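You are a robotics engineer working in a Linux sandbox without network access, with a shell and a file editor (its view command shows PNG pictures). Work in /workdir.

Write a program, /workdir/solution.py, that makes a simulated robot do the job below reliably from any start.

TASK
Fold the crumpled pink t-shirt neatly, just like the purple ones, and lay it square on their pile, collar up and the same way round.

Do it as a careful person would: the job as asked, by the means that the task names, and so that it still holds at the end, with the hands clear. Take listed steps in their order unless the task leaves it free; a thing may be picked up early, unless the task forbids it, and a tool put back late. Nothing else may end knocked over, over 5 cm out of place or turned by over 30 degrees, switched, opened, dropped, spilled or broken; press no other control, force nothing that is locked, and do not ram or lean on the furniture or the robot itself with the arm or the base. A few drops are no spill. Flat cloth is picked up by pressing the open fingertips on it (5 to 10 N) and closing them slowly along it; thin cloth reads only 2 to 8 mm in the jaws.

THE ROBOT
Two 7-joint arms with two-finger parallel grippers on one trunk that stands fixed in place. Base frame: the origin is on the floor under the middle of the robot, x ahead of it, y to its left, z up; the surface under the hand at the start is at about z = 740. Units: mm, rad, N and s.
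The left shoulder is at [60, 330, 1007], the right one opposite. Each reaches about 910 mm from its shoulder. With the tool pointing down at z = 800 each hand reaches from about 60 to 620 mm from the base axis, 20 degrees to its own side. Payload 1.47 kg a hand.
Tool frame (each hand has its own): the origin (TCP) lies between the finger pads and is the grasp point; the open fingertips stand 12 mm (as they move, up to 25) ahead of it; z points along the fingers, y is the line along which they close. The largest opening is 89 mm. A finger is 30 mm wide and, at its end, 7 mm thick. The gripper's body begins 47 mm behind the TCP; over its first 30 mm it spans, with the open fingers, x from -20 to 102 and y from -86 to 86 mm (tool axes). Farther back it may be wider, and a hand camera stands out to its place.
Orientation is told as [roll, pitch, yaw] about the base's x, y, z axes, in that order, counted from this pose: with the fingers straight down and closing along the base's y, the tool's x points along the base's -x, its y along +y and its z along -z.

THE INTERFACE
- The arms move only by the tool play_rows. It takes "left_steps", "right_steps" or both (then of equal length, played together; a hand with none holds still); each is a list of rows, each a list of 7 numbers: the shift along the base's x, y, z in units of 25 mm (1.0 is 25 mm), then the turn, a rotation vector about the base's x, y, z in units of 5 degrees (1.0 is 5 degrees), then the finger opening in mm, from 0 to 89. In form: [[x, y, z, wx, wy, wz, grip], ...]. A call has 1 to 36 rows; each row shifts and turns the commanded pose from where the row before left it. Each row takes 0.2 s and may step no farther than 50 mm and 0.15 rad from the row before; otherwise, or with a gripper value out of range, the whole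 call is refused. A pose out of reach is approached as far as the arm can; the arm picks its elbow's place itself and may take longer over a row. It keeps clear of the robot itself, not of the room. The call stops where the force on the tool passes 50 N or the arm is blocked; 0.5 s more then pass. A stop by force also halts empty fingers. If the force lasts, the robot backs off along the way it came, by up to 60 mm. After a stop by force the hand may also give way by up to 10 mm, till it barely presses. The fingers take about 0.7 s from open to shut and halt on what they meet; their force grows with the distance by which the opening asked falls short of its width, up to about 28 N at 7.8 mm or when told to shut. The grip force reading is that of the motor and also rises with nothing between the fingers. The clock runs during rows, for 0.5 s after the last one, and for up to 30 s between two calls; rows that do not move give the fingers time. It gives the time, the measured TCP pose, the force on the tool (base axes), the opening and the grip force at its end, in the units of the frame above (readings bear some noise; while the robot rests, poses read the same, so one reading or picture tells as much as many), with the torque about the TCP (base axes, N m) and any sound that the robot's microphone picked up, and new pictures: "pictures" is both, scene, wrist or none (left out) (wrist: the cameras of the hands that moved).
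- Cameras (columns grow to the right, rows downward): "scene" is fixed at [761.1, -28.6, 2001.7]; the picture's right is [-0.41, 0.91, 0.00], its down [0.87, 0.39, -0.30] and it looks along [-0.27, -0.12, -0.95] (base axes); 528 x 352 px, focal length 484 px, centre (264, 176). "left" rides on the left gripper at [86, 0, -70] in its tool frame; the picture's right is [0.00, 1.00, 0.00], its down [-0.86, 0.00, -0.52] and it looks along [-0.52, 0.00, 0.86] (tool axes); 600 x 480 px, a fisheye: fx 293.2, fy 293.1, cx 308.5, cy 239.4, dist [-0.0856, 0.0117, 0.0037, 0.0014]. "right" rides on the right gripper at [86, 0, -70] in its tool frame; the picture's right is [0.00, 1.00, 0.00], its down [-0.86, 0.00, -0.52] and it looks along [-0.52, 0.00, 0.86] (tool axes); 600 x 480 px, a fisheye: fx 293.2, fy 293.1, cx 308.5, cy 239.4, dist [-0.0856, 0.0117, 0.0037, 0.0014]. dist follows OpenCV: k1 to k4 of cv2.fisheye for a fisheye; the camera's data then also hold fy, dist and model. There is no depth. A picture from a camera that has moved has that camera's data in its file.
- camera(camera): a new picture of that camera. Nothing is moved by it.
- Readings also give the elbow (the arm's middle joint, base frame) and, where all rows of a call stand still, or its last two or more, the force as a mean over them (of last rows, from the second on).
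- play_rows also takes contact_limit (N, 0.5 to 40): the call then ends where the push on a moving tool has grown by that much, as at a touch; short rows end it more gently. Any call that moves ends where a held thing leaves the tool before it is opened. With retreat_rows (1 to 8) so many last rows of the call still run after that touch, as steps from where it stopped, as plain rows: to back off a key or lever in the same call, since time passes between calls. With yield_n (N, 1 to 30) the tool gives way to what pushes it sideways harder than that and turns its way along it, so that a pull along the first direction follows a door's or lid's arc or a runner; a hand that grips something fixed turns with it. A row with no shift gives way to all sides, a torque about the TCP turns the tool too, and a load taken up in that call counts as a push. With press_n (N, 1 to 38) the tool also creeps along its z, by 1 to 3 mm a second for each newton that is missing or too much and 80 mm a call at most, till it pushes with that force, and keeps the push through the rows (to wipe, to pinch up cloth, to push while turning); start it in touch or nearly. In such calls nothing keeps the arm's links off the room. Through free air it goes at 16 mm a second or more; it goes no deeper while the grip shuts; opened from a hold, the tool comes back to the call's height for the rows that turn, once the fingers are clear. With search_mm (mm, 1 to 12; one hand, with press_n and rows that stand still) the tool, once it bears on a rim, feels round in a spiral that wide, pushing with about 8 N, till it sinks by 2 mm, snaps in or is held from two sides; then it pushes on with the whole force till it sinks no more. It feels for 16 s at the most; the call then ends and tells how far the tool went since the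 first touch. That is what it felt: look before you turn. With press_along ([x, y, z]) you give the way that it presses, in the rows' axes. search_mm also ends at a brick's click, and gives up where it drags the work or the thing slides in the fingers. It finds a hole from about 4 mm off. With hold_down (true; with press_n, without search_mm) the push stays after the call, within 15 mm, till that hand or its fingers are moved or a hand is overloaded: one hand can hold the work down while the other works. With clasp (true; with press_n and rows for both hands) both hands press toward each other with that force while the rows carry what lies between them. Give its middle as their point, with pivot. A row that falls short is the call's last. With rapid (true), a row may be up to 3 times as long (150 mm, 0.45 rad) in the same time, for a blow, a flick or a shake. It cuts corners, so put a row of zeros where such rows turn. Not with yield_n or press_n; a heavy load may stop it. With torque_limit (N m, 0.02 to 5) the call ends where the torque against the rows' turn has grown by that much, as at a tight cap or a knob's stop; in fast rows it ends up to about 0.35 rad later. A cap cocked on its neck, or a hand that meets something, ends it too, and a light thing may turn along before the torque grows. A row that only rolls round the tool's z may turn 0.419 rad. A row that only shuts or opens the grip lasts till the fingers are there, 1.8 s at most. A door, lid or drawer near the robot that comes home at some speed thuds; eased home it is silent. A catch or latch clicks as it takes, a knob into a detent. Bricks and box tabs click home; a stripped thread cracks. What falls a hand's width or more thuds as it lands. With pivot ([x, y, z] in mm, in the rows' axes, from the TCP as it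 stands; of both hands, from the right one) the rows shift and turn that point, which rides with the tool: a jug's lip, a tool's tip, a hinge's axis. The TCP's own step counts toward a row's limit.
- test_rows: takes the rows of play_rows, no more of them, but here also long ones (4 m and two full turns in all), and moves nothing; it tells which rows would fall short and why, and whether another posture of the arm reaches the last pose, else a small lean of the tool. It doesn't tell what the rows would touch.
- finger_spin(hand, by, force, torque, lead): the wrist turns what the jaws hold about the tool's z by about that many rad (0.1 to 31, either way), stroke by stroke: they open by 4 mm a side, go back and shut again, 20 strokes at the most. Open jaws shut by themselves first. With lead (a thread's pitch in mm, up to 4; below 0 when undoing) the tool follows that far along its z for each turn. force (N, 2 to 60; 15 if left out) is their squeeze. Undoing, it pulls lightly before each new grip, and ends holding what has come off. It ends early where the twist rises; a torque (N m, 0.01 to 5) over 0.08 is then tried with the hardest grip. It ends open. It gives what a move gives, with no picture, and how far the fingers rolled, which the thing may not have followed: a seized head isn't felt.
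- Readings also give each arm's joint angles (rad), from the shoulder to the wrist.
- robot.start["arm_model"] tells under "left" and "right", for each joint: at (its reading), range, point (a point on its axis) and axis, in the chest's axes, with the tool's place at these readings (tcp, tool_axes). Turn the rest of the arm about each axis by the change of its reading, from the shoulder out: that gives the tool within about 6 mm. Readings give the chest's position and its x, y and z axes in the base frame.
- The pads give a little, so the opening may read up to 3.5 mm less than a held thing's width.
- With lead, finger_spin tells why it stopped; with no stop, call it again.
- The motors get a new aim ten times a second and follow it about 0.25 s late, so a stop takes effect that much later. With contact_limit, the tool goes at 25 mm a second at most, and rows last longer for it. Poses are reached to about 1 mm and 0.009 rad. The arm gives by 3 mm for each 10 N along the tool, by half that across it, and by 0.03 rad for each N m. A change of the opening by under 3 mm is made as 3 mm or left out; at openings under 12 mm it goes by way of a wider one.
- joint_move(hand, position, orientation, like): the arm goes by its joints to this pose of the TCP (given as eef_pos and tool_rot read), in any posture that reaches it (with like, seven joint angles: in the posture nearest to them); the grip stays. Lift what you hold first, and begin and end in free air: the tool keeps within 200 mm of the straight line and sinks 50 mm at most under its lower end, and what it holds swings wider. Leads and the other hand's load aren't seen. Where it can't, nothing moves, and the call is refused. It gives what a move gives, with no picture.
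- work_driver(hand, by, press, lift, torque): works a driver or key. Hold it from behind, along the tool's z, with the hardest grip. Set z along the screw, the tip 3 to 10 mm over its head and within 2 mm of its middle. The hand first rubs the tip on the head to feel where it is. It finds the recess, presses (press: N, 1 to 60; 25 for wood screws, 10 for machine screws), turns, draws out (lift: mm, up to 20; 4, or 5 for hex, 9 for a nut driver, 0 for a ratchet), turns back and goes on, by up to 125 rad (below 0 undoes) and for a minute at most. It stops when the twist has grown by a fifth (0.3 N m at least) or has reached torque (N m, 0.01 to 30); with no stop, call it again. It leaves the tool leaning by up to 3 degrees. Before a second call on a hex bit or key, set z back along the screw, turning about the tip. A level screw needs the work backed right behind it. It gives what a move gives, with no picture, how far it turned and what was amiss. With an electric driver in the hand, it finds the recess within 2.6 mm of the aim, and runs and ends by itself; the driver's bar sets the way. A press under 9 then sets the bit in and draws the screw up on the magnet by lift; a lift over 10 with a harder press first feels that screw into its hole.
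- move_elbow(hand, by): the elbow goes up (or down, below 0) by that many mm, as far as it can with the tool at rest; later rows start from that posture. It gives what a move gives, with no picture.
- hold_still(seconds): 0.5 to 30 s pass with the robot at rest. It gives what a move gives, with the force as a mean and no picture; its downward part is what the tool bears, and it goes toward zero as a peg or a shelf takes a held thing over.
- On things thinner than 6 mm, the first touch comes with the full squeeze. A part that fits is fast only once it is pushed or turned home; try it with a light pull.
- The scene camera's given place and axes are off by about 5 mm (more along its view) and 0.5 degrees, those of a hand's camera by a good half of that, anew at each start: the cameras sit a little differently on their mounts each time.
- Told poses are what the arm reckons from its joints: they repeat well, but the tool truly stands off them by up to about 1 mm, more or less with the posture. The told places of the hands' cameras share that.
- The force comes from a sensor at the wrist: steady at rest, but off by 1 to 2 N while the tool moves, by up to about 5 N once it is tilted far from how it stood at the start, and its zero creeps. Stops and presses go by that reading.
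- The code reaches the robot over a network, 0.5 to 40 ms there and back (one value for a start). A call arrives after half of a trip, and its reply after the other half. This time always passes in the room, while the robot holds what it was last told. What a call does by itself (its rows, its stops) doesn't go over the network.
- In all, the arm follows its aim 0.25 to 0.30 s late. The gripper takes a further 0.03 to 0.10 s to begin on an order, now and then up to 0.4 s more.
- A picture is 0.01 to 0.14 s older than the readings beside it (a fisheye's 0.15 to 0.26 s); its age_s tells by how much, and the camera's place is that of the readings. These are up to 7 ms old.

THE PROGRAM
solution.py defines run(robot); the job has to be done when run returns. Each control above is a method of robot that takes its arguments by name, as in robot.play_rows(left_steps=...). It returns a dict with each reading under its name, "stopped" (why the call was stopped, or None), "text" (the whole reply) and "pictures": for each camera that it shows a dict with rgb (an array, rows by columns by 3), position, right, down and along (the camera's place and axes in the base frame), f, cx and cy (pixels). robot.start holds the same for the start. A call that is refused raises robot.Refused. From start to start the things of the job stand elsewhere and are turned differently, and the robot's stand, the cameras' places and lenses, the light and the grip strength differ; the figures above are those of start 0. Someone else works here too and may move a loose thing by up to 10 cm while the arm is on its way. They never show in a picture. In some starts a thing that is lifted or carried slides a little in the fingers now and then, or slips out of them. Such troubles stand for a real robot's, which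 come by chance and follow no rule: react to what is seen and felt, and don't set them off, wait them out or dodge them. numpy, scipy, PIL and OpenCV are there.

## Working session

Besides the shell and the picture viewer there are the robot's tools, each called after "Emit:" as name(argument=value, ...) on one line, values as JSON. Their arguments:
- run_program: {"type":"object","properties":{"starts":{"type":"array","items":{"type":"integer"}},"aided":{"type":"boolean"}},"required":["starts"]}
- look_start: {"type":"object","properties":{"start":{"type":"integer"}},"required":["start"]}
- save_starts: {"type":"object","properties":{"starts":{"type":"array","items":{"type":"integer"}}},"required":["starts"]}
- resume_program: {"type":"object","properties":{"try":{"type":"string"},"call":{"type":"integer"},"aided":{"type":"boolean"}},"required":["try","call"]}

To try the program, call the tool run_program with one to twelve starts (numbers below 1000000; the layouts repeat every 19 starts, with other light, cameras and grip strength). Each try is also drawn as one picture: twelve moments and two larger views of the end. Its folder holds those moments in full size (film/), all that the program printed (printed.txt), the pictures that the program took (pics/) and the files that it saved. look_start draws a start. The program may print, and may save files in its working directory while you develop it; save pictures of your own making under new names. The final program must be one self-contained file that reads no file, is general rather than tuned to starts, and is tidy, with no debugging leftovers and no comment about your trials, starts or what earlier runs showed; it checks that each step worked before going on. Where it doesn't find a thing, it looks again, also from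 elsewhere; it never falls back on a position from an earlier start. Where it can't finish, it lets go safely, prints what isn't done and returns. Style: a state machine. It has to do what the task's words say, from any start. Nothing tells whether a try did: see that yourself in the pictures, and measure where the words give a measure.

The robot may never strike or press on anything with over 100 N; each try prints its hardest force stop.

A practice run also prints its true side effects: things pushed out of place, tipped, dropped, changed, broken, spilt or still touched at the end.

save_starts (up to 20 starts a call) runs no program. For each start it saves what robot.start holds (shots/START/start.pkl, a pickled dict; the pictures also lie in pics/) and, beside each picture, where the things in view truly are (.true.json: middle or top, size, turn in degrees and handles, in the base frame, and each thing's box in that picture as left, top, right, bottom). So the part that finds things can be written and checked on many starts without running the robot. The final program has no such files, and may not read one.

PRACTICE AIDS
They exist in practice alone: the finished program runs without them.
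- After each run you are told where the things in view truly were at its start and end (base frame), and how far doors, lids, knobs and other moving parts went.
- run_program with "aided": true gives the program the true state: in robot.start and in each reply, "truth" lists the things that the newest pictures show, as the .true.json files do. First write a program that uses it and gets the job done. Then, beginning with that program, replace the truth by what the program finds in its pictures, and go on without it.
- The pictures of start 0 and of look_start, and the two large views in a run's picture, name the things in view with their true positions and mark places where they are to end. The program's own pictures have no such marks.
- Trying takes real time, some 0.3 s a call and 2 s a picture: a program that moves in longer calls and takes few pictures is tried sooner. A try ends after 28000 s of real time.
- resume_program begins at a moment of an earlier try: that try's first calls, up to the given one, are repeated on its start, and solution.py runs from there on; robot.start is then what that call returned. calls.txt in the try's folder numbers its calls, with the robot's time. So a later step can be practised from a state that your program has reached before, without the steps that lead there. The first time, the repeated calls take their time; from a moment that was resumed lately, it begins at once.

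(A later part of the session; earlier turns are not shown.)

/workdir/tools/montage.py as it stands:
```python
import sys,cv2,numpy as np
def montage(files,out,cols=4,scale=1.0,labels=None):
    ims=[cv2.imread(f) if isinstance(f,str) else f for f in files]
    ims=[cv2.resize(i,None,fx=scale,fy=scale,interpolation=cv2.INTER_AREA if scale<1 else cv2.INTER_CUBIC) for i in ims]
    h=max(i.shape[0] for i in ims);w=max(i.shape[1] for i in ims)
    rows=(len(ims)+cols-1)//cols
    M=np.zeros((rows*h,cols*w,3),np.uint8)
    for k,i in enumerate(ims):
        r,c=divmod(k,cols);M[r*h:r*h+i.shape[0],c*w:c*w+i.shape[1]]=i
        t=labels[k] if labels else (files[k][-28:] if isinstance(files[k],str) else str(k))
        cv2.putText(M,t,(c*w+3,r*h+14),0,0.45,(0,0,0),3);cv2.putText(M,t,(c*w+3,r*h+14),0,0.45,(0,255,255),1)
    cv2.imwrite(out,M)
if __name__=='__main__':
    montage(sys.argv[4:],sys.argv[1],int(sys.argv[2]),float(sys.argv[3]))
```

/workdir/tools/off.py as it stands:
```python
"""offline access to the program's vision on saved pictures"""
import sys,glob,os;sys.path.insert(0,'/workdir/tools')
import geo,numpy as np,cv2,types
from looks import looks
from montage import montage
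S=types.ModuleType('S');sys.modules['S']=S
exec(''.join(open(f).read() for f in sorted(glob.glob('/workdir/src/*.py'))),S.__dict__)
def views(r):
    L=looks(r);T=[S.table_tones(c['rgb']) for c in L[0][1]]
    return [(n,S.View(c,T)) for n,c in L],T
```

```bash
cd /workdir && cat src/c_model.py src/d_arms.py; cat dev/wrap.py; cat build.sh
```

```text
# ---------------------------------------------------------------- the shirt's shape

# The flat shirt in its own axes: u from the hem to the collar, v across.
HEM = np.array([0.0, 155.0])
ARMPIT = np.array([248.0, 157.0])
SLEEVE = np.array([313.0, 244.0])
SHOULDER = np.array([385.0, 138.0])
NECK = np.array([427.0, 51.0])
FLOWER = np.array([270.0, 0.0])
MIDDLE = np.array([215.0, 0.0])
MIRROR = np.array([1.0, -1.0])
HALF = np.array([HEM, ARMPIT, (237, 186), SLEEVE, SHOULDER, NECK, (418, 25)])
PATTERN = np.vstack([HALF, HALF[::-1] * MIRROR])
PATTERN_OFFSET = np.array([400.0, 0.0])
NO_CREASE = 400


def pattern_patch():
    rows, columns = cells(PATTERN + PATTERN_OFFSET)
    corners = np.round(np.c_[columns, rows]).astype(np.int32)
    mask = cv2.fillPoly(np.zeros(GRID_X.shape, np.uint8), [corners], 1)
    return Patch(cv2.findContours(mask, cv2.RETR_EXTERNAL, cv2.CHAIN_APPROX_NONE)[0][0])


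FLAT = pattern_patch()
FLAT_OUTLINE = FLAT.outline[::8] - PATTERN_OFFSET


def spaced(outline, count):
    return outline[np.linspace(0, len(outline), count, endpoint=False).astype(int)]


@dataclass
class Shape:
    """The shirt lying flat but for one straight crease."""
    x: float
    y: float
    angle: float          # the way from the hem to the collar
    crease_angle: float   # the crease's normal, in the shirt's axes
    crease_offset: float  # its distance from the shirt's middle; what lies beyond is folded back
    misfit: float = np.inf       # the mean distance from the silhouette that was seen,
    hem_misfit: float = np.inf   # and the largest ones along the hem, the body and the sleeves
    body_misfit: float = np.inf
    sleeve_misfit: float = np.inf

    def own(self, points):
        return turned(points - (self.x, self.y), -self.angle) + MIDDLE

    @property
    def flat(self):
        return self.crease_offset > NO_CREASE - 100

    def collar_near(self, tolerance):
        """Whether the collar points toward the robot."""
        return abs(wrap(self.way(NECK * (1, 0), (1, 0)) - 180)) < tolerance

    def beyond(self, own):
        return (own - MIDDLE) @ heading(self.crease_angle) - self.crease_offset

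    def across(self, own):
        """The mirror image of points in the crease."""
        return own - 2 * self.beyond(own)[..., None] * heading(self.crease_angle)

    def place(self, own):
        """Where points of the shirt lie on the table."""
        own = np.asarray(own, float)
        own = np.where((self.beyond(own) > 0)[..., None], self.across(own), own)
        return turned(own - MIDDLE, self.angle) + (self.x, self.y)

    def distance(self, points):
        """Signed distance of points on the table from the shape's silhouette."""
        own = self.own(points)
        layers = FLAT.distance(np.vstack([own, self.across(own)]) + PATTERN_OFFSET)
        return np.maximum(self.beyond(own), layers.reshape(2, -1).min(0))

    def errors(self, patch, outline):
        overhang = np.maximum(patch.distance(self.place(FLAT_OUTLINE)), 0)
        return np.r_[self.distance(outline), overhang]

    def alone(self, own):
        """Whether the other side of the crease stays clear of this point of the shirt."""
        return FLAT.distance(self.across(own) + PATTERN_OFFSET)[0] > 18

    def way(self, own, direction):
        """The bearing on the table of a direction at a point of the shirt."""
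        return bearing(self.place(own + direction) - self.place(own))


def refined(start, patch, outline):
    result = least_squares(lambda values: Shape(*values).errors(patch, outline), start,
                           loss="cauchy", f_scale=6, max_nfev=25)
    shape, errors = Shape(*result.x), abs(result.fun)
    u, v = np.vstack([shape.own(outline), FLAT_OUTLINE]).T
    hem, sleeves = u < 50, (u > 215) & (abs(v) > 130)
    return replace(shape, misfit=np.minimum(errors, 30).mean(), hem_misfit=errors[hem].max(),
                   body_misfit=errors[~hem & ~sleeves].max(), sleeve_misfit=errors[sleeves].max())


def fit_shape(patch, spread):
    """The Shape that explains a silhouette best, without a crease if that will do.

    A shirt that has just been `spread` has pleats rather than a crease, so there less will do.
    """
    outline = spaced(patch.outline, 110)
    inner = FLAT.points[::37] - PATTERN_OFFSET

    def best(creases, tries):
        guesses = []
        for crease in creases:
            shape = Shape(0, 0, 0, *crease)
            covered = FLAT.distance(shape.across(inner) + PATTERN_OFFSET) < 0
            centre = shape.place(inner[~(covered & (shape.beyond(inner) > 0))]).mean(0)
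            for angle in range(0, 360, 12):
                start = (*(patch.centre - turned(centre, angle)), angle, *crease)
                guesses.append((np.mean(abs(Shape(*start).distance(outline[::3]))), start))
        shapes = [refined(start, patch, outline) for _, start in sorted(guesses)[:tries]]
        return min(shapes, key=lambda shape: shape.misfit)

    flat = best([(0, NO_CREASE)], 4)
    if max(flat.hem_misfit, flat.body_misfit) < 40 or spread and flat.misfit < 18 and flat.collar_near(25):
        return flat
    return best([(angle, offset) for angle in range(0, 360, 15) for offset in range(10, 200, 30)], 30)


# ---------------------------------------------------------------- moving

# A hand's pose is its place, its yaw about the vertical (the fingers close along yaw + 90,
# the camera sits toward yaw + 180) and its lean: a level vector that points the way the
# fingertips do and is as long as the angle by which they do so.
FINGERS_DOWN = np.diag([-1.0, 1.0, -1.0])
SHOULDER_AT = {"left": np.array([60.0, 330.0]), "right": np.array([60.0, -330.0])}
REACH_HEIGHTS = (765, 900, 1030, 1200, 1300)
REACH_LEANS = (0, 15, 30, 45, 60)
REACH = np.array([[695, 755, 805, 835, 845],
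                  [685, 745, 805, 845, 865],
                  [635, 715, 775, 835, 865],
                  [525, 615, 695, 765, 825],
                  [405, 505, 615, 695, 765]], float)


def azimuth(hand, point):
    return bearing(point[:2] - SHOULDER_AT[hand])


def reach_lean(hand, place):
    """The least lean with which a hand gets to a place."""
    way = place[:2] - SHOULDER_AT[hand]
    reaches = [np.interp(place[2], REACH_HEIGHTS, column) for column in REACH.T]
    return np.interp(np.linalg.norm(way), reaches, REACH_LEANS) * unit(way)


def within_reach(hand, pose):
    """A pose with as much more lean as it takes to get there."""
    needed = reach_lean(hand, pose[:3])
    lack = max(np.linalg.norm(needed) - 3 - pose[4:6] @ unit(needed), 0)
    return pose + np.r_[0, 0, 0, 0, lack * unit(needed), 0]


def lean_apart(hand, place):
    """A lean that reaches a place and keeps the hand clear of the other one beside it."""
    ahead, aside = reach_lean(hand, place)
    return np.array([ahead, -SIDE[hand] * max(-SIDE[hand] * aside, 15)])


def wrist_yaw(hand, closing, uses):
    """The yaw for closing along a line that leaves the wrist most room; uses are (point, turn)."""
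    def strain(yaw):
        return max(abs(yaw + turn - azimuth(hand, point) - 180) for point, turn in uses)
    return min((closing - 90 + 180 * k for k in range(-3, 6)), key=strain)


def step(place=None, yaw=None, lean=None, grip=None, rows=1):
    """A waypoint that takes at least so many rows; what is left out stays as it is."""
    parts = zip((place, yaw, lean, grip), (3, 1, 2, 1))
    return np.hstack([np.full(size, np.nan) if part is None else part for part, size in parts]
                     + [rows]).astype(float)


def orientation(pose):
    lean = Rotation.from_rotvec([pose[5], -pose[4], 0], degrees=True)
    return lean * Rotation.from_euler("z", pose[3], degrees=True)


def level_lean(hand, point, yaw):
    """A lean that reaches a point of the table and keeps both fingertips level if it can."""
    lean = reach_lean(hand, at(point, TABLE + 25))
    along = unit(lean) @ heading(yaw)
    return heading(yaw) * np.linalg.norm(lean) / along if abs(along) > 0.5 else lean


@dataclass
class Pinch:
    """Where and how a hand takes the shirt's rim off the table."""
    point: np.ndarray    # on the rim
    outward: np.ndarray
    yaw: float
    lean: np.ndarray
    inset: float = 8     # of the fingers' middle from the rim
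    opening: float = 28
    band: float = 6      # how far to the side the pinch may move to take the outermost cloth
    level: float = TABLE + 4  # the height of the cloth's top
    force: float = 6
    thickness: float = 1.8    # the least that a sound hold reads in the jaws


class Arms:
    """Plays waypoints on the two arms."""

    def __init__(self, robot):
        self.robot = robot
        self.reading = robot.start
        self.table_tones = {}
        self.grip = {hand: self.width(hand) if self.width(hand) > 15 else 0.0 for hand in HANDS}
        self.yaw = {hand: azimuth(hand, self.place(hand)) + 180
                    + SIDE[hand] * np.degrees(self.reading[hand + "_joint angles"][6])
                    for hand in HANDS}

    def place(self, hand):
        return np.array(self.reading[hand + "_eef_pos"], float)

    def width(self, hand):
        return self.reading[hand + "_grip_width"]

    def holds(self, hand):
        return self.grip[hand] == 0 and self.width(hand) > 1.0

    def pose(self, hand):
        turn = Rotation.from_euler("xyz", self.reading[hand + "_tool_rot"])
        fingers = turn.apply(-UP)
        lean = np.degrees(np.arccos(np.clip(-fingers[2], -1, 1))) * unit(fingers[:2])
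        upright = orientation([0, 0, 0, 0, *lean]).inv() * turn
        yaw = self.yaw[hand] + wrap(bearing(upright.apply([1, 0, 0])) - self.yaw[hand])
        return np.array([*self.place(hand), yaw, *lean, self.grip[hand]])

    def shifted(self, hand, by, **rest):
        return step(self.place(hand) + by, **rest)

    def plan(self, paths, pace):
        """Each hand's pose, row by row, with the hands passing their waypoints together."""
        poses = {hand: [self.pose(hand)] for hand in paths}
        for index in range(max(map(len, paths.values()))):
            changes, count = {}, 1
            for hand, path in paths.items():
                last, goal = poses[hand][-1], path[index] if index < len(path) else step()
                pose = within_reach(hand, np.where(np.isnan(goal[:7]), last, goal[:7]))
                changes[hand] = change = pose - last
                turn = np.hypot(change[3], np.linalg.norm(change[4:6]))
                count = max(count, goal[7], np.linalg.norm(change[:3]) / pace, turn / 8)
            count = int(np.ceil(count))
            for hand, change in changes.items():
                start = poses[hand][-1]
                poses[hand] += [start + change * (k + 1) / count for k in range(count)]
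        return poses

    @staticmethod
    def rows(poses):
        return [[*((b[:3] - a[:3]) / 25).tolist(),
                 *((orientation(b) * orientation(a).inv()).as_rotvec(degrees=True) / 5).tolist(),
                 float(np.clip(b[6], 0, 89))] for a, b in zip(poses, poses[1:])]

    def move(self, paths, pace=48, rest=0, pictures="none", **options):
        """Move along waypoints; a row goes at most `pace` far, and `rest` still rows follow."""
        poses = {hand: way + way[-1:] * rest for hand, way in self.plan(paths, pace).items()}
        done, total = 0, max(map(len, poses.values())) - 1
        while done < total:
            end = min(done + 36, total)
            steps = {hand + "_steps": self.rows(way[done:end + 1]) for hand, way in poses.items()}
            self.reading = self.robot.play_rows(
                **steps, pictures=pictures if end == total else "none", **options)
            stopped = self.reading["stopped"]
            row = re.search(r"row (\d+)", stopped or "")
            done = done + int(row.group(1)) if row else end
            for hand, way in poses.items():
                self.yaw[hand], self.grip[hand] = way[done][3], way[done][6]
            if stopped and ("held thing" not in stopped or self.dropped(paths)):
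                raise Trouble(stopped)
            if stopped:
                left = {hand: [np.r_[pose, 1] for pose in way[done:]] for hand, way in poses.items()}
                return self.move(left, pace, 0, pictures, **options)
        short = max(np.linalg.norm(way[-1][:3] - self.place(hand)) for hand, way in poses.items())
        if short > 25 and "press_n" not in options:
            raise Trouble("a hand did not get to its place")

    def dropped(self, hands):
        return any(self.grip[hand] == 0 and not self.holds(hand) for hand in hands)

    def carry(self, paths, **options):
        """Move with cloth in the hands, and see that it is still there."""
        self.move(paths, **options)
        if self.dropped(paths):
            raise Trouble("the cloth slipped from the fingers")

    def twisted(self, hand):
        """Whether the upper arm has wound itself away from its usual posture."""
        return abs(self.reading[hand + "_joint angles"][2]) > 0.55

    def straighten(self, hand, place):
        """Go to a place in the posture that has the elbow on top, clear of wall and trunk."""
        twist = -SIDE[hand] * np.radians(azimuth(hand, place))
        self.reading = self.robot.joint_move(
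            hand=hand, position=place.tolist(), orientation=[0.0, 0.0, float(np.pi)],
            like=[0.1, 0.0, 0.15, 1.9, 0.0, 1.2, float(twist)])
        self.yaw[hand] = 180.0

    def pinch(self, pinches):
        """Take hold of the cloth; a hand that gets too little of it takes a deeper bite."""
        for _ in range(3):
            self.close_on(pinches)
            pinches = {hand: replace(pinch, inset=pinch.inset + 6, opening=pinch.opening + 10,
                                     force=min(10, pinch.force + 2))
                       for hand, pinch in pinches.items() if self.width(hand) < pinch.thickness}
            if not pinches:
                return
            self.release(pinches)
        raise Trouble("the pinch caught no cloth")

    def close_on(self, pinches):
        """Find the rim from close above, press the open fingertips on it and close them."""
        def over(pinch, point, by):
            lean = np.radians(np.linalg.norm(pinch.lean))
            z = pinch.level + 4 + 24 * np.cos(lean) + 15 * np.sin(lean)
            back = orientation([0, 0, 0, 0, *pinch.lean]).apply(UP)
            return step(at(point, z) + by * back, pinch.yaw, pinch.lean, pinch.opening)

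        self.move({hand: [over(pinch, pinch.point, 125)] for hand, pinch in pinches.items()},
                  rest=1, pictures="wrist")
        paths = {}
        for hand, pinch in pinches.items():
            rim = self.seen([hand]).border(pinch.point, pinch.outward, pinch.band, pinch.level + 2)
            paths[hand] = [over(pinch, rim - pinch.inset * pinch.outward, by) for by in (45, 0)]
        self.move(paths)
        self.move({hand: [step(rows=3), step(grip=0)] for hand in pinches},
                  press_n=max(pinch.force for pinch in pinches.values()), press_along=[0, 0, -1])

    def release(self, hands, opening=24):
        self.move({hand: [self.shifted(hand, 4 * UP, grip=opening, rows=2),
                          self.shifted(hand, 7 * UP),
                          self.shifted(hand, 117 * UP, rows=3)] for hand in hands})

    def middle(self):
        return (self.place("left") + self.place("right"))[:2] / 2

    def span(self):
        """From the right hand to the left one."""
        return self.place("left") - self.place("right")

    def tighten(self, tension=0.8):
        """Part the hands until the cloth between them is taut."""
        for _ in range(16):
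            along = unit(self.span())
            pull = np.subtract(self.reading["right_contact_force"], self.reading["left_contact_force"])
            if pull @ along / 2 > tension:
                return
            by = 6 if pull @ along / 2 > 0.35 else 10
            self.carry({hand: [self.shifted(hand, by * SIDE[hand] * along)] for hand in HANDS}, rest=2)

    def seen(self, hands):
        """The view that these hands' cameras had at the end of the last move."""
        cameras = [self.reading["pictures"][hand] for hand in hands]
        for hand, camera in zip(hands, cameras):
            if hand not in self.table_tones:
                self.table_tones[hand] = table_tones(camera["rgb"])
        return View(cameras, [self.table_tones[hand] for hand in hands])

    def view(self, places, lean=12):
        """Look down from these places."""
        self.move({hand: [step(place, 180, (lean, 0), 89)] for hand, place in places.items()},
                  rest=1, pictures="wrist")
        return self.seen(places)




# ================= development wrapper
import time as _time, traceback as _tb, builtins as _bi
_LOG=[]
def print(*a,**k):
    _LOG.append(' '.join(map(str,a)));open('log.txt','w').write('\n'.join(_LOG)+'\n')
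class _Stop(BaseException): pass
class _Spy:
    def __init__(s,robot):
        s.r=robot;s.start=robot.start;s.Refused=robot.Refused;s.n=0;s.t=robot.start['t'];s.real=_time.time();s.t0=s.real;s.job=None
    def __getattr__(s,name):
        f=getattr(s.r,name)
        def call(**kw):
            r=f(**kw)
            if name=='test_rows': print('  test',r['text'][:200]);return r
            s.n+=1
            hs=[h for h in HANDS if h+'_steps' in kw or kw.get('hand')==h]
            n=len(kw.get(hs[0]+'_steps',[])) if hs else 0
            def st(h):
                R=Rotation.from_euler('xyz',r[h+'_tool_rot']);f=R.apply(-UP);l=np.degrees(np.arccos(np.clip(-f[2],-1,1)))*unit(f[:2])
                y=bearing((orientation([0,0,0,0,*l]).inv()*R).apply([1,0,0]))%360
                return f"{h[0].upper()}{np.round([*r[h+'_eef_pos'],y,*l]).astype(int).tolist()} F{r[h+'_contact_force']} w{r[h+'_grip_width']} e{np.round(r[h+'_elbow']).astype(int).tolist()} q{np.round(r[h+'_joint angles'],1).tolist()}".replace(', ',',')
            print(f"#{s.n} t={r['t']:.1f} n={n} dt={r['t']-s.t:.1f} real={_time.time()-s.real:.0f}",'PIC' if r.get('pictures') else '',*map(st,hs));s.t=r['t'];s.real=_time.time()
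            if r['stopped']: print('    STOPPED',r['stopped'])
            for l in r['text'].split('\n'):
                if l and not any(l.startswith(k) for k in('t:','left_','right_','chest','left joints','right joints','pictures','truth','hardest','stops so','stopped in')): print('    !',l[:250])
            if r.get('pictures'):
                for t in r.get('truth') or []:
                    if 'pink' in t['name']: print('    T',np.array(t['own_corners']).astype(int).tolist(),'neck',t['neck'],'open',t['lies_open'],'top',t['top_z'],'corners',np.array(t.get('corners',[])).astype(int).tolist())
                P=[(t['centre'],t['yaw']) for t in r.get('truth') or [] if 'purple' in t['name']]
                if P: print('    P',P)
            return r
        return call
def _trace(name):
    f=getattr(Job,name)
    def g(self,*a,**k):
        print('==',name,*[np.round(x,1) if not isinstance(x,(str,dict,list)) else '' for x in a if not callable(x)])
        if name in STOP_AT or (name in('hang_up','spread','let_go','take_off') and self.arms.reading['t']-self.arms.robot.start['t']>T_MAX): raise _Stop()
        if name=='let_go':
            self.n_let_go=getattr(self,'n_let_go',0)+1
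            if self.n_let_go>4: raise _Stop()
        return f(self,*a,**k)
    g.__name__=name
    setattr(Job,name,g)
_fit=fit_shape
def fit_shape(p,q):
    s=_fit(p,q);print('   fit',np.round([s.x,s.y,s.angle%360,s.crease_angle%360,s.crease_offset,s.misfit,s.hem_misfit,s.body_misfit,s.sleeve_misfit],1).tolist(),'area',p.area);return s
_box=Patch.box
def _bx(self):
    b=_box(self);print('   box',np.round(b.centre,1),b.angle,round(b.length),round(b.width),'fill',round(self.area/b.length/b.width,2));return b
Patch.box=_bx
_border=View.border
def _b(self,point,outward,band,z):
    r=_border(self,point,outward,band,z);print('   border',np.round(point),'out',round(bearing(outward)),'along',round((r-point)@outward,1),'shift',np.round(r-point,1));return r
View.border=_b
_cs=Job.check_stack
def _check(self):
    r=_cs(self);own=self.pile.own(self.shirt.outline);b=_box(self.shirt)
    print('   CHECK far,left / near,right',np.round(np.array([own.max(0),-own.min(0)])-FOLDED/2).tolist(),'fill',round(self.shirt.area/b.length/b.width,3),'neat',self.neat);return r
Job.check_stack=_check
STOP_AT=();T_MAX=1e9;FIRST=None
def run(robot):
    for n in TRACED:
        if hasattr(Job,n): _trace(n)
    spy=_Spy(robot);job=Job(spy)
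    try:
        first=FIRST(job) if FIRST else None
        job.run(first)
    except _Stop: print('dev stop')
    except Exception: print(_tb.format_exc())
    print('END t',spy.t,'real',round(_time.time()-spy.t0),'edge',job.edge,'collar',job.collar_x,'cy',job.centre_y)
TRACED='get_ready hang_up stretch survey spread hang_and_lay let_go fold_right_side fold_left_side turn_hem_back draw_pile lay_hem_on_pile fold_collar_over check_stack take_off return_pile give_up finish'.split()
#!/bin/bash
# build.sh            -> clean solution.py
# build.sh dev [file] -> with the logging wrapper (and extra settings)
cd /workdir
cat src/*.py > solution.py
if [ "$1" = dev ]; then cat dev/wrap.py >> solution.py; [ -n "$2" ] && cat "$2" >> solution.py; fi
python -c "import ast;ast.parse(open('solution.py').read())"
```

```bash
cd /workdir && cat tools/pack.py; cat tools/brief.sh; cat tools/ret.sh; cat tools/mock.py; cat /tmp/f.py /tmp/s_base.py /tmp/s1.py; ls runs | tail -30
```

```text
"""pack.py RUNsSTART,... : silhouettes of the checked packages"""
import sys;sys.path.insert(0,'/workdir/tools')
from off import *
from fold import shots
ims=[];lab=[]
for spec in sys.argv[1].split(','):
    run='/workdir/runs/'+spec.replace('s','_start')
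    sh=shots(run);first=[f for st,k,F in sh for f in F if 'right' in f and geo.load_pic(f)['position'][2]>1100][0]
    T=S.table_tones(geo.load_pic(first)['rgb'])
    for st,k,F in sh:
        if st not in('check_stack','return_pile','finish'): continue
        c=geo.load_pic(F[-1]);v=S.View([c],[T]);p=v.patch('pink',S.PACKAGE_TOP);b=p.box()
        al,ac=b.own(p.outline).T
        prof=[round(al[(abs(ac-a)<5)].max()) if (abs(ac-a)<5).any() else 0 for a in range(90,-91,-10)]
        print(spec,k,b.angle,round(b.length),round(b.width),'fill',round(p.area/b.length/b.width,3),prof)
        if hasattr(S,'flaws'): print('    ',np.round(S.flaws(p,b)))
        x,y=b.centre;im=geo.topview(c,z=S.PACKAGE_TOP,xr=(x-150,x+150),yr=(y-140,y+140),res=0.8)
        for q in p.outline[::3]: cv2.circle(im,(int((y+140-q[1])/0.8),int((x+150-q[0])/0.8)),1,(0,255,0),-1)
        ims.append(im[:374,:349]);lab.append(f'{spec} {k}')
montage(ims,'/workdir/view/m.png',min(5,len(ims)),1,lab)
#!/bin/bash
# brief.sh RUN starts...
r=$1; shift
for s in "$@"; do echo "--- $s"; grep -E "^==|Trouble|fit|END|Error|CHECK|Not done|dev stop" runs/${r}_start$s/log.txt | grep -v "hang_and_lay\|== survey\|^package" | sed -E 's/^ *//; s/== //; s/area [0-9.]*//; s/, /,/g; s/\.[0-9]+//g; s/fit \[[-0-9]+,[-0-9]+,/[/; s/,0,400,/ flat /; s/  */ /g; s/; the commanded.*//; s/far,left . near,right//' | tr '\n' '|' | cut -c1-1700; echo; done
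#!/bin/bash
# ret.sh RUNsSTART,... : truth before and after the return slide
for s in ${1//,/ }; do echo "--- $s"; sed -n '/== return_pile/,$p' runs/${s/s/_start}/log.txt | grep -E "    T |    P |n=[1-9][0-9] |Trouble|STOPPED|Error" | grep -v "held thing" | sed -E 's/T \[.*\]\] neck/neck/; s/\.0//g; s/, /,/g' | cut -c1-170; done
python tools/pack.py $1 >/dev/null
"""Kinematics-free mock with a drawn shirt: catches plain errors only."""
import sys,os,pickle,copy; sys.path.insert(0,'/workdir/tools')
import numpy as np, geo, cv2
from scipy.spatial.transform import Rotation as Rot
class Refused(Exception): pass
CAM=geo.load_pic('/workdir/runs/012_start2/pics/069_left.png')
UV=np.dstack(np.meshgrid(np.arange(600),np.arange(480)))
RAYS=geo.ray({**CAM,'right':[1,0,0],'down':[0,1,0],'along':[0,0,1]},UV)
class Mock:
    Refused=Refused
    def __init__(s,scenes):
        s.start=pickle.load(open('/workdir/shots/2/start.pkl','rb'));s.r={k:v for k,v in s.start.items() if k not in('pictures','truth')};s.scenes=list(scenes);s.r['text']='';s.r['stopped']=None
    def pic(s,h):
        R=Rot.from_euler('xyz',s.r[h+'_tool_rot']).as_matrix()@np.diag([-1.,1,-1]);c=dict(CAM)
        A=np.array([[0,1,0],[-0.857,0,-0.515],[-0.515,0,0.857]])@R.T;c['right'],c['down'],c['along']=A;c['position']=np.array(s.r[h+'_eef_pos'])+R@[86,0,-70]
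        d=RAYS@A;im=np.zeros((480,600,3),np.uint8)
        def plane(z): return (c['position']+d*((z-c['position'][2])/np.minimum(d[...,2],-1e-3))[...,None])[...,:2]
        P=plane(742);im[:]=(150,150,150);im[P[...,0]<315]=(150,90,40)
        for poly,z,col in s.scenes[0]:
            M=np.zeros((1400,1400),np.uint8)
            for q in poly: cv2.fillPoly(M,[np.round(np.array(q)[:,::-1]+(700,0)).astype(np.int32)],1)
            P=plane(z).astype(np.float32);im[cv2.remap(M,P[...,1]+700,P[...,0],0)>0]=col
        c['rgb']=im;return c
    def out(s,pic):
        r=copy.deepcopy(s.r);r['pictures']={h:s.pic(h) for h in('left','right')} if pic!='none' else {}
        return r
    def play_rows(s,pictures='none',**kw):
        n=None;opened=False
        for h in('left','right'):
            rows=kw.get(h+'_steps')
            if rows is None: continue
            assert 1<=len(rows)<=36 and n in(None,len(rows));n=len(rows)
            for r in rows:
                assert all(type(v) is float and np.isfinite(v) for v in r),r
                k=3 if kw.get('rapid') else 1
                assert np.linalg.norm(r[:3])*25<=50*k and np.radians(np.linalg.norm(r[3:6])*5)<=0.15*k,r
                s.r[h+'_eef_pos']=(np.array(s.r[h+'_eef_pos'])+25*np.array(r[:3])).tolist()
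                s.r[h+'_tool_rot']=(Rot.from_rotvec(np.array(r[3:6])*5,degrees=True)*Rot.from_euler('xyz',s.r[h+'_tool_rot'])).as_euler('xyz').tolist()
                opened|=s.r[h+'_grip_width']==5 and r[6]>5;s.r[h+'_grip_width']=max(r[6],5.0)
        if opened and len(s.scenes)>1: s.scenes.pop(0)
        d=np.subtract(s.r['left_eef_pos'],s.r['right_eef_pos']);d/=np.linalg.norm(d)
        s.r['t']+=0.2*n+0.5;s.r['right_contact_force']=d.round(1).tolist();s.r['left_contact_force']=(-d).round(1).tolist()
        return s.out(pictures)
    def joint_move(s,hand,position,orientation,like):
        s.r[hand+'_eef_pos']=position;s.r[hand+'_tool_rot']=orientation;s.r['t']+=2
        return s.out('none')
    def test_rows(s,**kw): return {'text':'every row is in reach','stopped':None}
os.chdir('/tmp');ns={};exec(open('/workdir/solution.py').read(),ns)
PINK=(170,116,139);PURPLE=(105,90,133);YELLOW=(190,140,70)
def box(x0,x1,y0,y1): return [(x0,y0),(x1,y0),(x1,y1),(x0,y1)]
def pile(x=941,y=-194): return [([box(x-110,x+110,y-90,y+90)],802,PURPLE),([box(x-52,x-32,y-10,y+10)],802,YELLOW)]
def petals(f,z): return [([box(f[0]+d-2,f[0]+d+2,f[1]-30,f[1]+30) for d in(-30,0,30)],z,(200,195,200))]
def shirt(*a,flower=False,clip=None):
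    s=ns['Shape'](*a);O=ns['FLAT'].outline-ns['PATTERN_OFFSET'];b=s.beyond(O)>0
    if clip: O=np.c_[O[:,0],np.clip(O[:,1],*[np.interp(O[:,0],(0,300),c) for c in clip])]
    return [([s.place(O[k]) for k in(b,~b) if k.any()],744,PINK)]+petals(s.place(ns['FLOWER']),745)*flower
def go(scenes):
    ns['run'](Mock(scenes));print(open('/tmp/log.txt').read())
_play=Mock.play_rows
def play(s,**kw):
    r=_play(s,**kw)
    for h in('left','right'):
        rows=kw.get(h+'_steps',[])
        if len(rows)>12 and max(abs(x[2]) for x in rows)<0.1 and s.r[h+'_eef_pos'][2]<850 and rows[-1][6]>60 and len(s.scenes)>1: s.scenes.pop(0)
    return r
Mock.play_rows=play
if __name__=='__main__':
    F=(585,60,180,0,400);pk=[([box(335,570,-33,153)],755,PINK)]
    on=lambda x,y:[([box(x-112,x+112,y-93,y+93)],824,PINK)]+petals((x-40,y),825)
    strip=[([box(400,590,-33,153)],745,PINK),([box(590,770,-33,153)],810,PINK)]
    tail=[pile()+pk,pile(705,60)+pk,pile(705,60)+strip,pile(705,60)+on(705,60),pile()+on(941,-194)]
    first=[pile()+x for x in([([[(450,-280),(600,-200),(560,150),(480,100)]],744,PINK)],shirt(590,0,0,0,98,flower=True),shirt(620,0,218,139,52),shirt(*F),
        shirt(*F,clip=((-300,-300),(160,93))),shirt(*F,clip=((-300,-300),(93,93))),shirt(*F,clip=((-160,-93),(93,93))),shirt(*F,clip=((-93,-93),(93,93))))]
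    if len(sys.argv)>1:
        def FIRST(job):
            job.pile=ns['Box'](np.array([941,-194.]),0,220,181);job.centre_y=60;job.shirt=job.search('pink',750);return job.turn_hem_back
        ns['FIRST']=FIRST
    go((first[-1:] if len(sys.argv)>1 else first)+tail)
T_MAX=480
def FIRST(job):
    A=np.array
    if job.arms.place('right')[1]>45: job.pile=Box(A([617.,56]),0,224,182);job.home=Box(A([853.,-206]),0,224,178);job.under_package=A([10.,7]);job.centre_y=48
    else: job.pile=Box(A([645.5,36.8]),-1,226,183);job.home=Box(A([865.7,-214.2]),-3.5,225,182);job.under_package=A([5.,0]);job.centre_y=41
    job.edge=218;job.collar_x=300;job.neat=job.laid=True
    job.arms.view({'right':(450,-100,1150)})
    return job.return_pile
STOP_AT=('take_off','let_go')
def FIRST(job):
    A=np.array
    if job.arms.place('right')[1]>45: job.pile=Box(A([617.,56]),0,224,182);job.home=Box(A([853.,-206]),0,224,178);job.under_package=A([10.,7]);job.centre_y=48
    else: job.pile=Box(A([645.5,36.8]),-1,226,183);job.home=Box(A([865.7,-214.2]),-3.5,225,182);job.under_package=A([5.,0]);job.centre_y=41
    job.edge=218;job.collar_x=300;job.neat=job.laid=True
    job.arms.view({'right':(450,-100,1150)})
    return job.return_pile
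STOP_AT=('take_off','let_go')
022_start3
022_start4
022_start5
022_start6
022_start7
022_start8
023_start14
024_start14
025_start14
026_start14
027_start14
028_start14
029_start14
030_start14
031_start20
031_start21
031_start22
031_start26
031_start27
031_start28
031_start30
031_start31
031_start32
031_start34
031_start36
031_start37
032_start22
033_start22
034_start22
035_start22
```

```bash
cd /workdir && tools/brief.sh 031 20 21 22 26 27 28 30 31 32 34 36 37 | cut -c1-900; grep -l CHECK runs/031_*/log.txt runs/02[3-9]*/log.txt runs/030*/log.txt; ./build.sh dev /tmp/f.py; python tools/pack.py 031s22,031s37,030s14,035s22
```

```text
--- 20
get_ready|hang_up|stretch|[222,136,10,4,27,31,32] |hang_up|stretch|[226,131,47,5,13,23,49] |hang_up|stretch|[222,136,74,2,12,13,15] |spread|[178 flat 7,20,13,65] |spread|[181 flat 7,15,12,58] |fold_right_side|fold_left_side|turn_hem_back|draw_pile|Trouble: a hand did not get to its place|let_go|take_off|Trouble: a hand did not get to its place|let_go|take_off|Trouble: a hand did not get to its place|let_go|take_off|Trouble: a hand did not get to its place|let_go|take_off|Trouble: a hand did not get to its place|let_go|dev stop|END t 380 real 2210 edge 266 collar 300 cy 90|

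--- 21
get_ready|hang_up|stretch|[233,126,49,3,37,11,13] |spread|[179,104,116,5,26,45,16] |spread|[176 flat 6,28,10,57] |spread|[186 flat 6,19,12,70] |fold_right_side|fold_left_side|turn_hem_back|draw_pile|lay_hem_on_pile|fold_collar_over|check_stack|Trouble: a hand did not get to its place|let_go|take_off|Trouble: a hand did not get to its place|let_go|take_off|Trouble: a hand did not get to its place|let_go|take_off|[343,265,-0,13,18,252,204] |hang_up|stretch|[112,229,-4,9,14,112,129] |hang_up|stretch|[65,290,-9,7,57,65,82] |hang_up|stretch|[0,1,113,2,26,4,12] |spread|dev stop|END t 511 real 2652 edge 318 collar 348 cy 41|

--- 22
get_ready|hang_up|stretch|[226,135,34,3,11,16,17] |spread|[171 flat 11,28,37,74] |spread|[183 flat 8,20,30,64] |spread|[182 flat 2,12,7,25] |fold_right_side|fold_left_side|turn_hem_back|draw_pile|lay_hem_on_pile|fold_collar_over|check_stack|CHECK  [[-11,-8],[9,6]] fill 0 neat True|return_pile|finish|END t 297 real 1703 edge 218 collar 300 cy 48|

--- 26
get_ready|hang_up|stretch|[225,133,78,3,14,17,13] |spread|[179 flat 6,15,11,55] |spread|[183 flat 4,10,15,40] |spread|[182 flat 3,14,14,34] |fold_right_side|fold_left_side|turn_hem_back|draw_pile|Trouble: a hand did not get to its place|let_go|take_off|Trouble: a hand did not get to its place|let_go|take_off|Trouble: a hand did not get to its place|let_go|take_off|Trouble: a hand did not get to its place|let_go|take_off|Trouble: a hand did not get to its place|let_go|dev stop|END t 310 real 1868 edge 268 collar 300 cy 90|

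--- 27
get_ready|hang_up|stretch|[359,0,113,3,16,8,26] |spread|[188,154,211,2,2,10,25] |spread|[181 flat 1,4,6,20] |fold_right_side|fold_left_side|turn_hem_back|draw_pile|Trouble: a hand did not get to its place|let_go|take_off|Trouble: a hand did not get to its place|let_go|take_off|Trouble: a hand did not get to its place|let_go|take_off|Trouble: a hand did not get to its place|let_go|take_off|Trouble: a hand did not get to its place|let_go|dev stop|END t 262 real 1561 edge 268 collar 300 cy 90|

--- 28
get_ready|hang_up|stretch|[231,126,94,2,18,10,21] |spread|[179 flat 4,21,14,20] |spread|[181 flat 3,18,10,8] |fold_right_side|fold_left_side|turn_hem_back|draw_pile|Trouble: a hand did not get to its place|let_go|take_off|Trouble: a hand did not get to its place|let_go|take_off|Trouble: a hand did not get to its place|let_go|take_off|Trouble: a hand did not get to its place|let_go|take_off|Trouble: a hand did not get to its place|let_go|dev stop|END t 261 real 1418 edge 270 collar 300 cy 43|

--- 30
get_ready|hang_up|stretch|[316,41,-16,3,24,12,14] |spread|[180,172,191,5,9,50,73] |spread|[181,106,133,5,28,50,22] |spread|[172 flat 9,9,30,72] |spread|[189 flat 9,13,36,82] |spread|[180 flat 2,10,8,24] |fold_right_side|fold_left_side|turn_hem_back|draw_pile|Trouble: a hand did not get to its place|let_go|take_off|Trouble: a hand did not get to its place|let_go|take_off|Trouble: a hand did not get to its place|let_go|take_off|Trouble: a hand did not get to its place|let_go|take_off|Trouble: a hand did not get to its place|let_go|dev stop|END t 361 real 2195 edge 318 collar 348 cy 90|

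--- 31
get_ready|hang_up|stretch|[227,133,41,2,12,13,16] |spread|[183 flat 5,37,8,48] |spread|[182 flat 4,19,8,64] |fold_right_side|fold_left_side|turn_hem_back|draw_pile|Trouble: a hand did not get to its place|let_go|take_off|Trouble: a hand did not get to its place|let_go|take_off|Trouble: a hand did not get to its place|let_go|take_off|Trouble: a hand did not get to its place|let_go|take_off|Trouble: a hand did not get to its place|let_go|dev stop|END t 249 real 1355 edge 316 collar 346 cy 45|

--- 32
get_ready|hang_up|stretch|[313,47,-38,4,35,23,16] |spread|[180,116,78,5,32,61,14] |spread|[166,283,136,5,10,32,14] |spread|[180 flat 5,7,28,30] |spread|[182 flat 2,8,7,17] |fold_right_side|fold_left_side|turn_hem_back|draw_pile|lay_hem_on_pile|fold_collar_over|check_stack|CHECK  [[-7,-1],[5,1]] fill 0 neat True|return_pile|finish|END t 361 real 2226 edge 218 collar 300 cy 41|

--- 34
get_ready|hang_up|stretch|[224,135,32,1,2,9,18] |spread|[167 flat 11,34,34,65] |hang_up|stretch|[223,136,38,2,14,12,10] |spread|[171 flat 8,19,32,68] |spread|[193 flat 5,7,13,64] |spread|[182 flat 4,7,9,59] |fold_right_side|fold_left_side|turn_hem_back|draw_pile|lay_hem_on_pile|fold_collar_over|check_stack|CHECK  [[4,16],[-15,3]] fill 0 neat False|take_off|[20,274,5,13,15,236,189] |hang_up|stretch|[105,19,59,7,38,28,61] |hang_up|stretch|[230,133,36,3,9,11,17] |spread|dev stop|END t 488 real 2580 edge 218 collar 300 cy 0|

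--- 36
get_ready|hang_up|stretch|[223,135,23,3,23,26,24] |spread|[95,188,99,8,0,47,51] |hang_up|stretch|[98,270,0,13,52,60,26] |hang_up|Trouble: a hand did not get to its place|let_go|[96,270,0,13,49,56,21] |hang_up|Trouble: a hand did not get to its place|let_go|[197,142,-24,12,81,116,100] |hang_up|Trouble: a hand did not get to its place|let_go|[95,264,11,12,45,57,22] |hang_up|Trouble: a hand did not get to its place|let_go|[93,266,6,12,45,55,23] |hang_up|Trouble: a hand did not get to its place|let_go|dev stop|END t 178 real 1112 edge 320 collar 350 cy 90|

--- 37
get_ready|hang_up|stretch|[226,132,9,6,36,39,42] |hang_up|stretch|[353,5,63,2,13,19,10] |spread|[179 flat 6,21,23,8] |hang_up|stretch|[356,3,77,1,10,8,14] |spread|[180 flat 5,15,32,16] |spread|[181 flat 5,28,9,11] |spread|[180 flat 3,20,9,10] |spread|[180 flat 3,10,14,8] |spread|[180 flat 4,11,14,11] |fold_right_side|fold_left_side|turn_hem_back|draw_pile|lay_hem_on_pile|fold_collar_over|check_stack|CHECK  [[-22,10],[-12,-4]] fill 0 neat False|take_off|[124,87,-1,14,38,245,192] |hang_up|stretch|[314,46,-3,6,18,50,36] |hang_up|dev stop|END t 519 real 2693 edge 268 collar 300 cy 0|

runs/031_start22/log.txt
runs/031_start32/log.txt
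runs/031_start34/log.txt
runs/031_start37/log.txt
runs/030_start14/log.txt
031s22 142 0.0 228 188 fill 0.908 [87, 95, 97, 99, 101, 107, 113, 109, 103, 99, 97, 97, 97, 99, 105, 109, 107, 97, 91]
031s22 145 0.0 228 190 fill 0.906 [87, 97, 97, 99, 103, 107, 113, 111, 105, 101, 99, 99, 99, 101, 105, 111, 109, 99, 95]
031s22 152 -4.0 231 193 fill 0.866 [89, 92, 96, 99, 104, 114, 115, 109, 106, 105, 106, 107, 109, 110, 111, 113, 112, 100, 69]
031s37 214 0.0 196 196 fill 0.928 [73, 85, 85, 83, 81, 83, 83, 85, 89, 91, 93, 93, 95, 95, 95, 93, 97, 97, 91]
030s14 151 -4.5 223 186 fill 0.891 [84, 88, 91, 96, 101, 103, 98, 94, 93, 93, 95, 96, 99, 108, 110, 105, 98, 95, 75]
030s14 153 -4.0 222 185 fill 0.896 [78, 89, 92, 96, 101, 104, 98, 95, 92, 93, 93, 96, 101, 107, 110, 104, 99, 94, 64]
030s14 160 -4.5 218 187 fill 0.881 [85, 86, 91, 91, 96, 96, 91, 89, 87, 88, 89, 92, 96, 103, 108, 106, 99, 92, 76]
035s22 153 -3.5 230 191 fill 0.892 [89, 97, 98, 101, 103, 112, 114, 110, 107, 102, 100, 99, 98, 101, 105, 108, 108, 99, 95]
035s22 160 -3.5 229 190 fill 0.895 [88, 99, 99, 100, 102, 107, 113, 110, 104, 101, 99, 97, 97, 100, 102, 109, 109, 98, 94]
```

View /workdir/view/m.png

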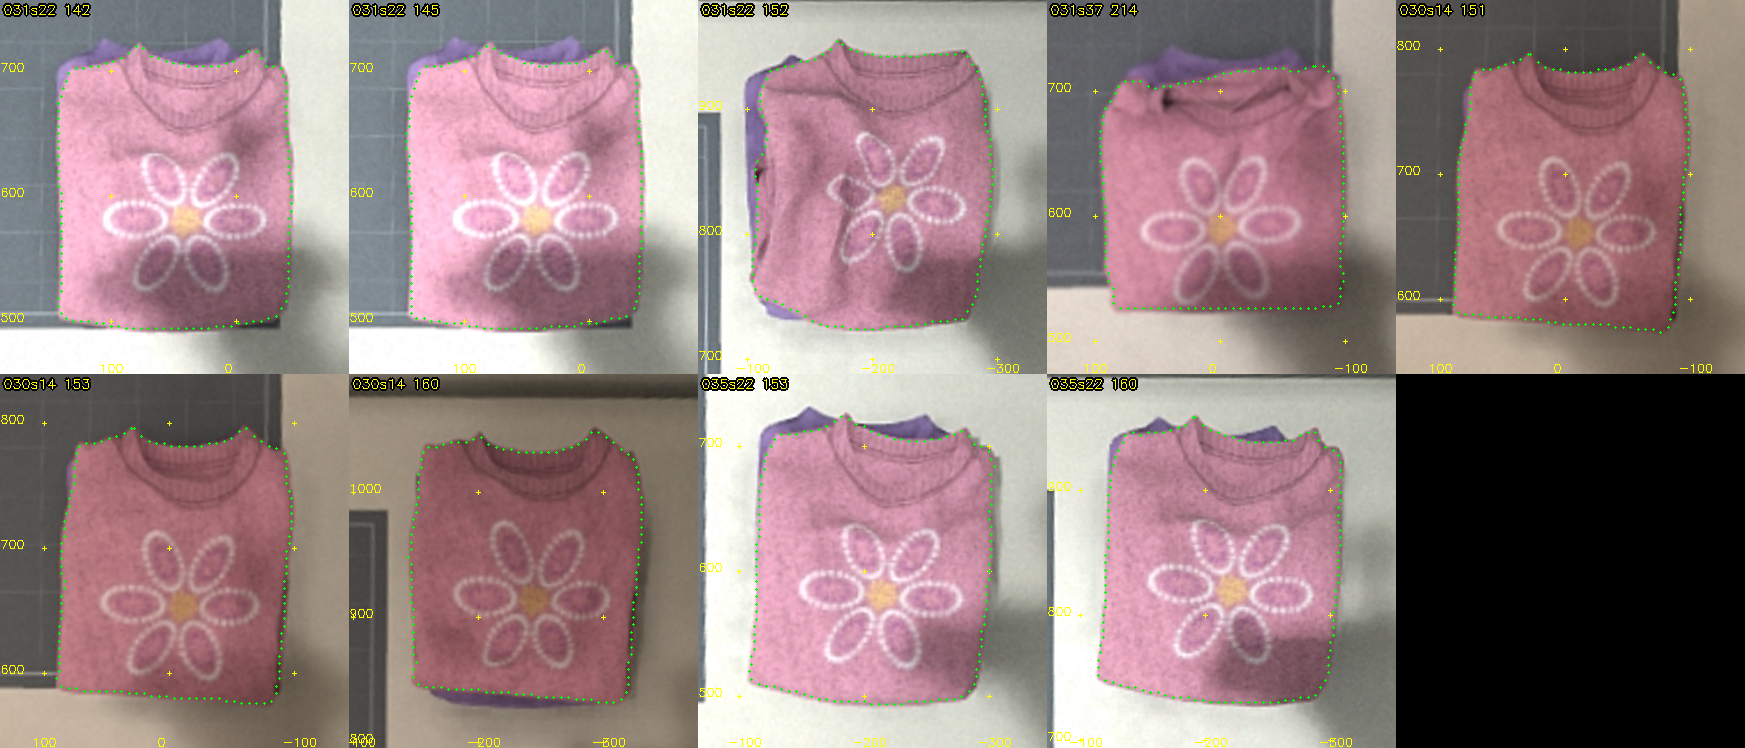

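```bash
cd /workdir && ls runs/035_start22 && tail -30 runs/035_start22/printed.txt | cut -c1-600; ls runs/035_start22/pics | tail -5; cat runs/035_start22/pics/160_right.true.json 2>/dev/null | head -80
```

```text
calls.txt
film
film.png
log.txt
pics
printed.txt
solution.py
145_right.png
153_right.json
153_right.png
160_right.json
160_right.png
```

```bash
cd /workdir && cat tools/fold.py; python tools/fold.py 031 22,32
```

```text
"""fold.py RUN starts [which] : the looks from the flat shirt to the checked package (which: attempt, default 0)"""
import sys,glob,os,re; sys.path.insert(0,'/workdir/tools')
import geo,numpy as np,cv2
from montage import montage
def shots(r):
    """[(state, hands, TCP, file)] for every picture call of the log"""
    fs={}
    for f in glob.glob(r+'/pics/*.png'):
        if 'scene' not in f: fs.setdefault(int(os.path.basename(f).split('_')[0]),[]).append(f)
    keys=sorted(fs);state='';calls=[]
    for l in open(r+'/log.txt'):
        if l.startswith('== '): state=l.split()[1]
        if l.startswith('#') and ' PIC ' in l: calls.append(state)
    keys=keys[-len(calls):]
    return [(st,k,sorted(fs[k])) for st,k in zip(calls,keys)]
if __name__=='__main__':
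    run=sys.argv[1];res=float(os.environ.get('RES',1.8));ims=[];lab=[];rows=[]
    for s in sys.argv[2].split(','):
        s,_,w=s.partition(':');w=int(w or 0)
        sh=[(st,k,geo.load_pic(f[-1])) for st,k,f in shots(f'/workdir/runs/{run}_start{s}')]
        sh=[x for x in sh if x[2]['position'][2]>1100]
        begins=[i for i in range(1,len(sh)) if sh[i][0]=='fold_right_side' and sh[i-1][0]!='fold_right_side']
        if not begins: continue
        i=begins[w];row=[sh[i-1]]
        for x in sh[i:]:
            if x[0] in('draw_pile','lay_hem_on_pile'): continue
            if x[0] not in('fold_right_side','fold_left_side','turn_hem_back','fold_collar_over','check_stack'): break
            row.append(x)
        cy=np.mean([geo.load_pic(f)['position'][1] for st,k,F in shots(f'/workdir/runs/{run}_start{s}') if k==row[0][1] for f in F])
        rows.append([(f'{s} {k} {st[:9]}',geo.topview(c,z=818 if st=='check_stack' else 750,xr=(260,830),yr=(cy-w2,cy+w2),res=res)) for j,(st,k,c) in enumerate(row) for w2 in [260 if j<3 else 215 if j<4 else 140]])
    W=max(sum(i.shape[1] for _,i in r) for r in rows);out=[]
    for r in rows:
        for l,i in r: cv2.putText(i,l,(25,12),0,0.42,(0,0,0),3);cv2.putText(i,l,(25,12),0,0.42,(0,255,255),1)
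        im=np.hstack([i for _,i in r]);out.append(np.pad(im,((0,2),(0,W-im.shape[1]),(0,0))))
    cv2.imwrite('/workdir/view/m.png',np.vstack(out))
```

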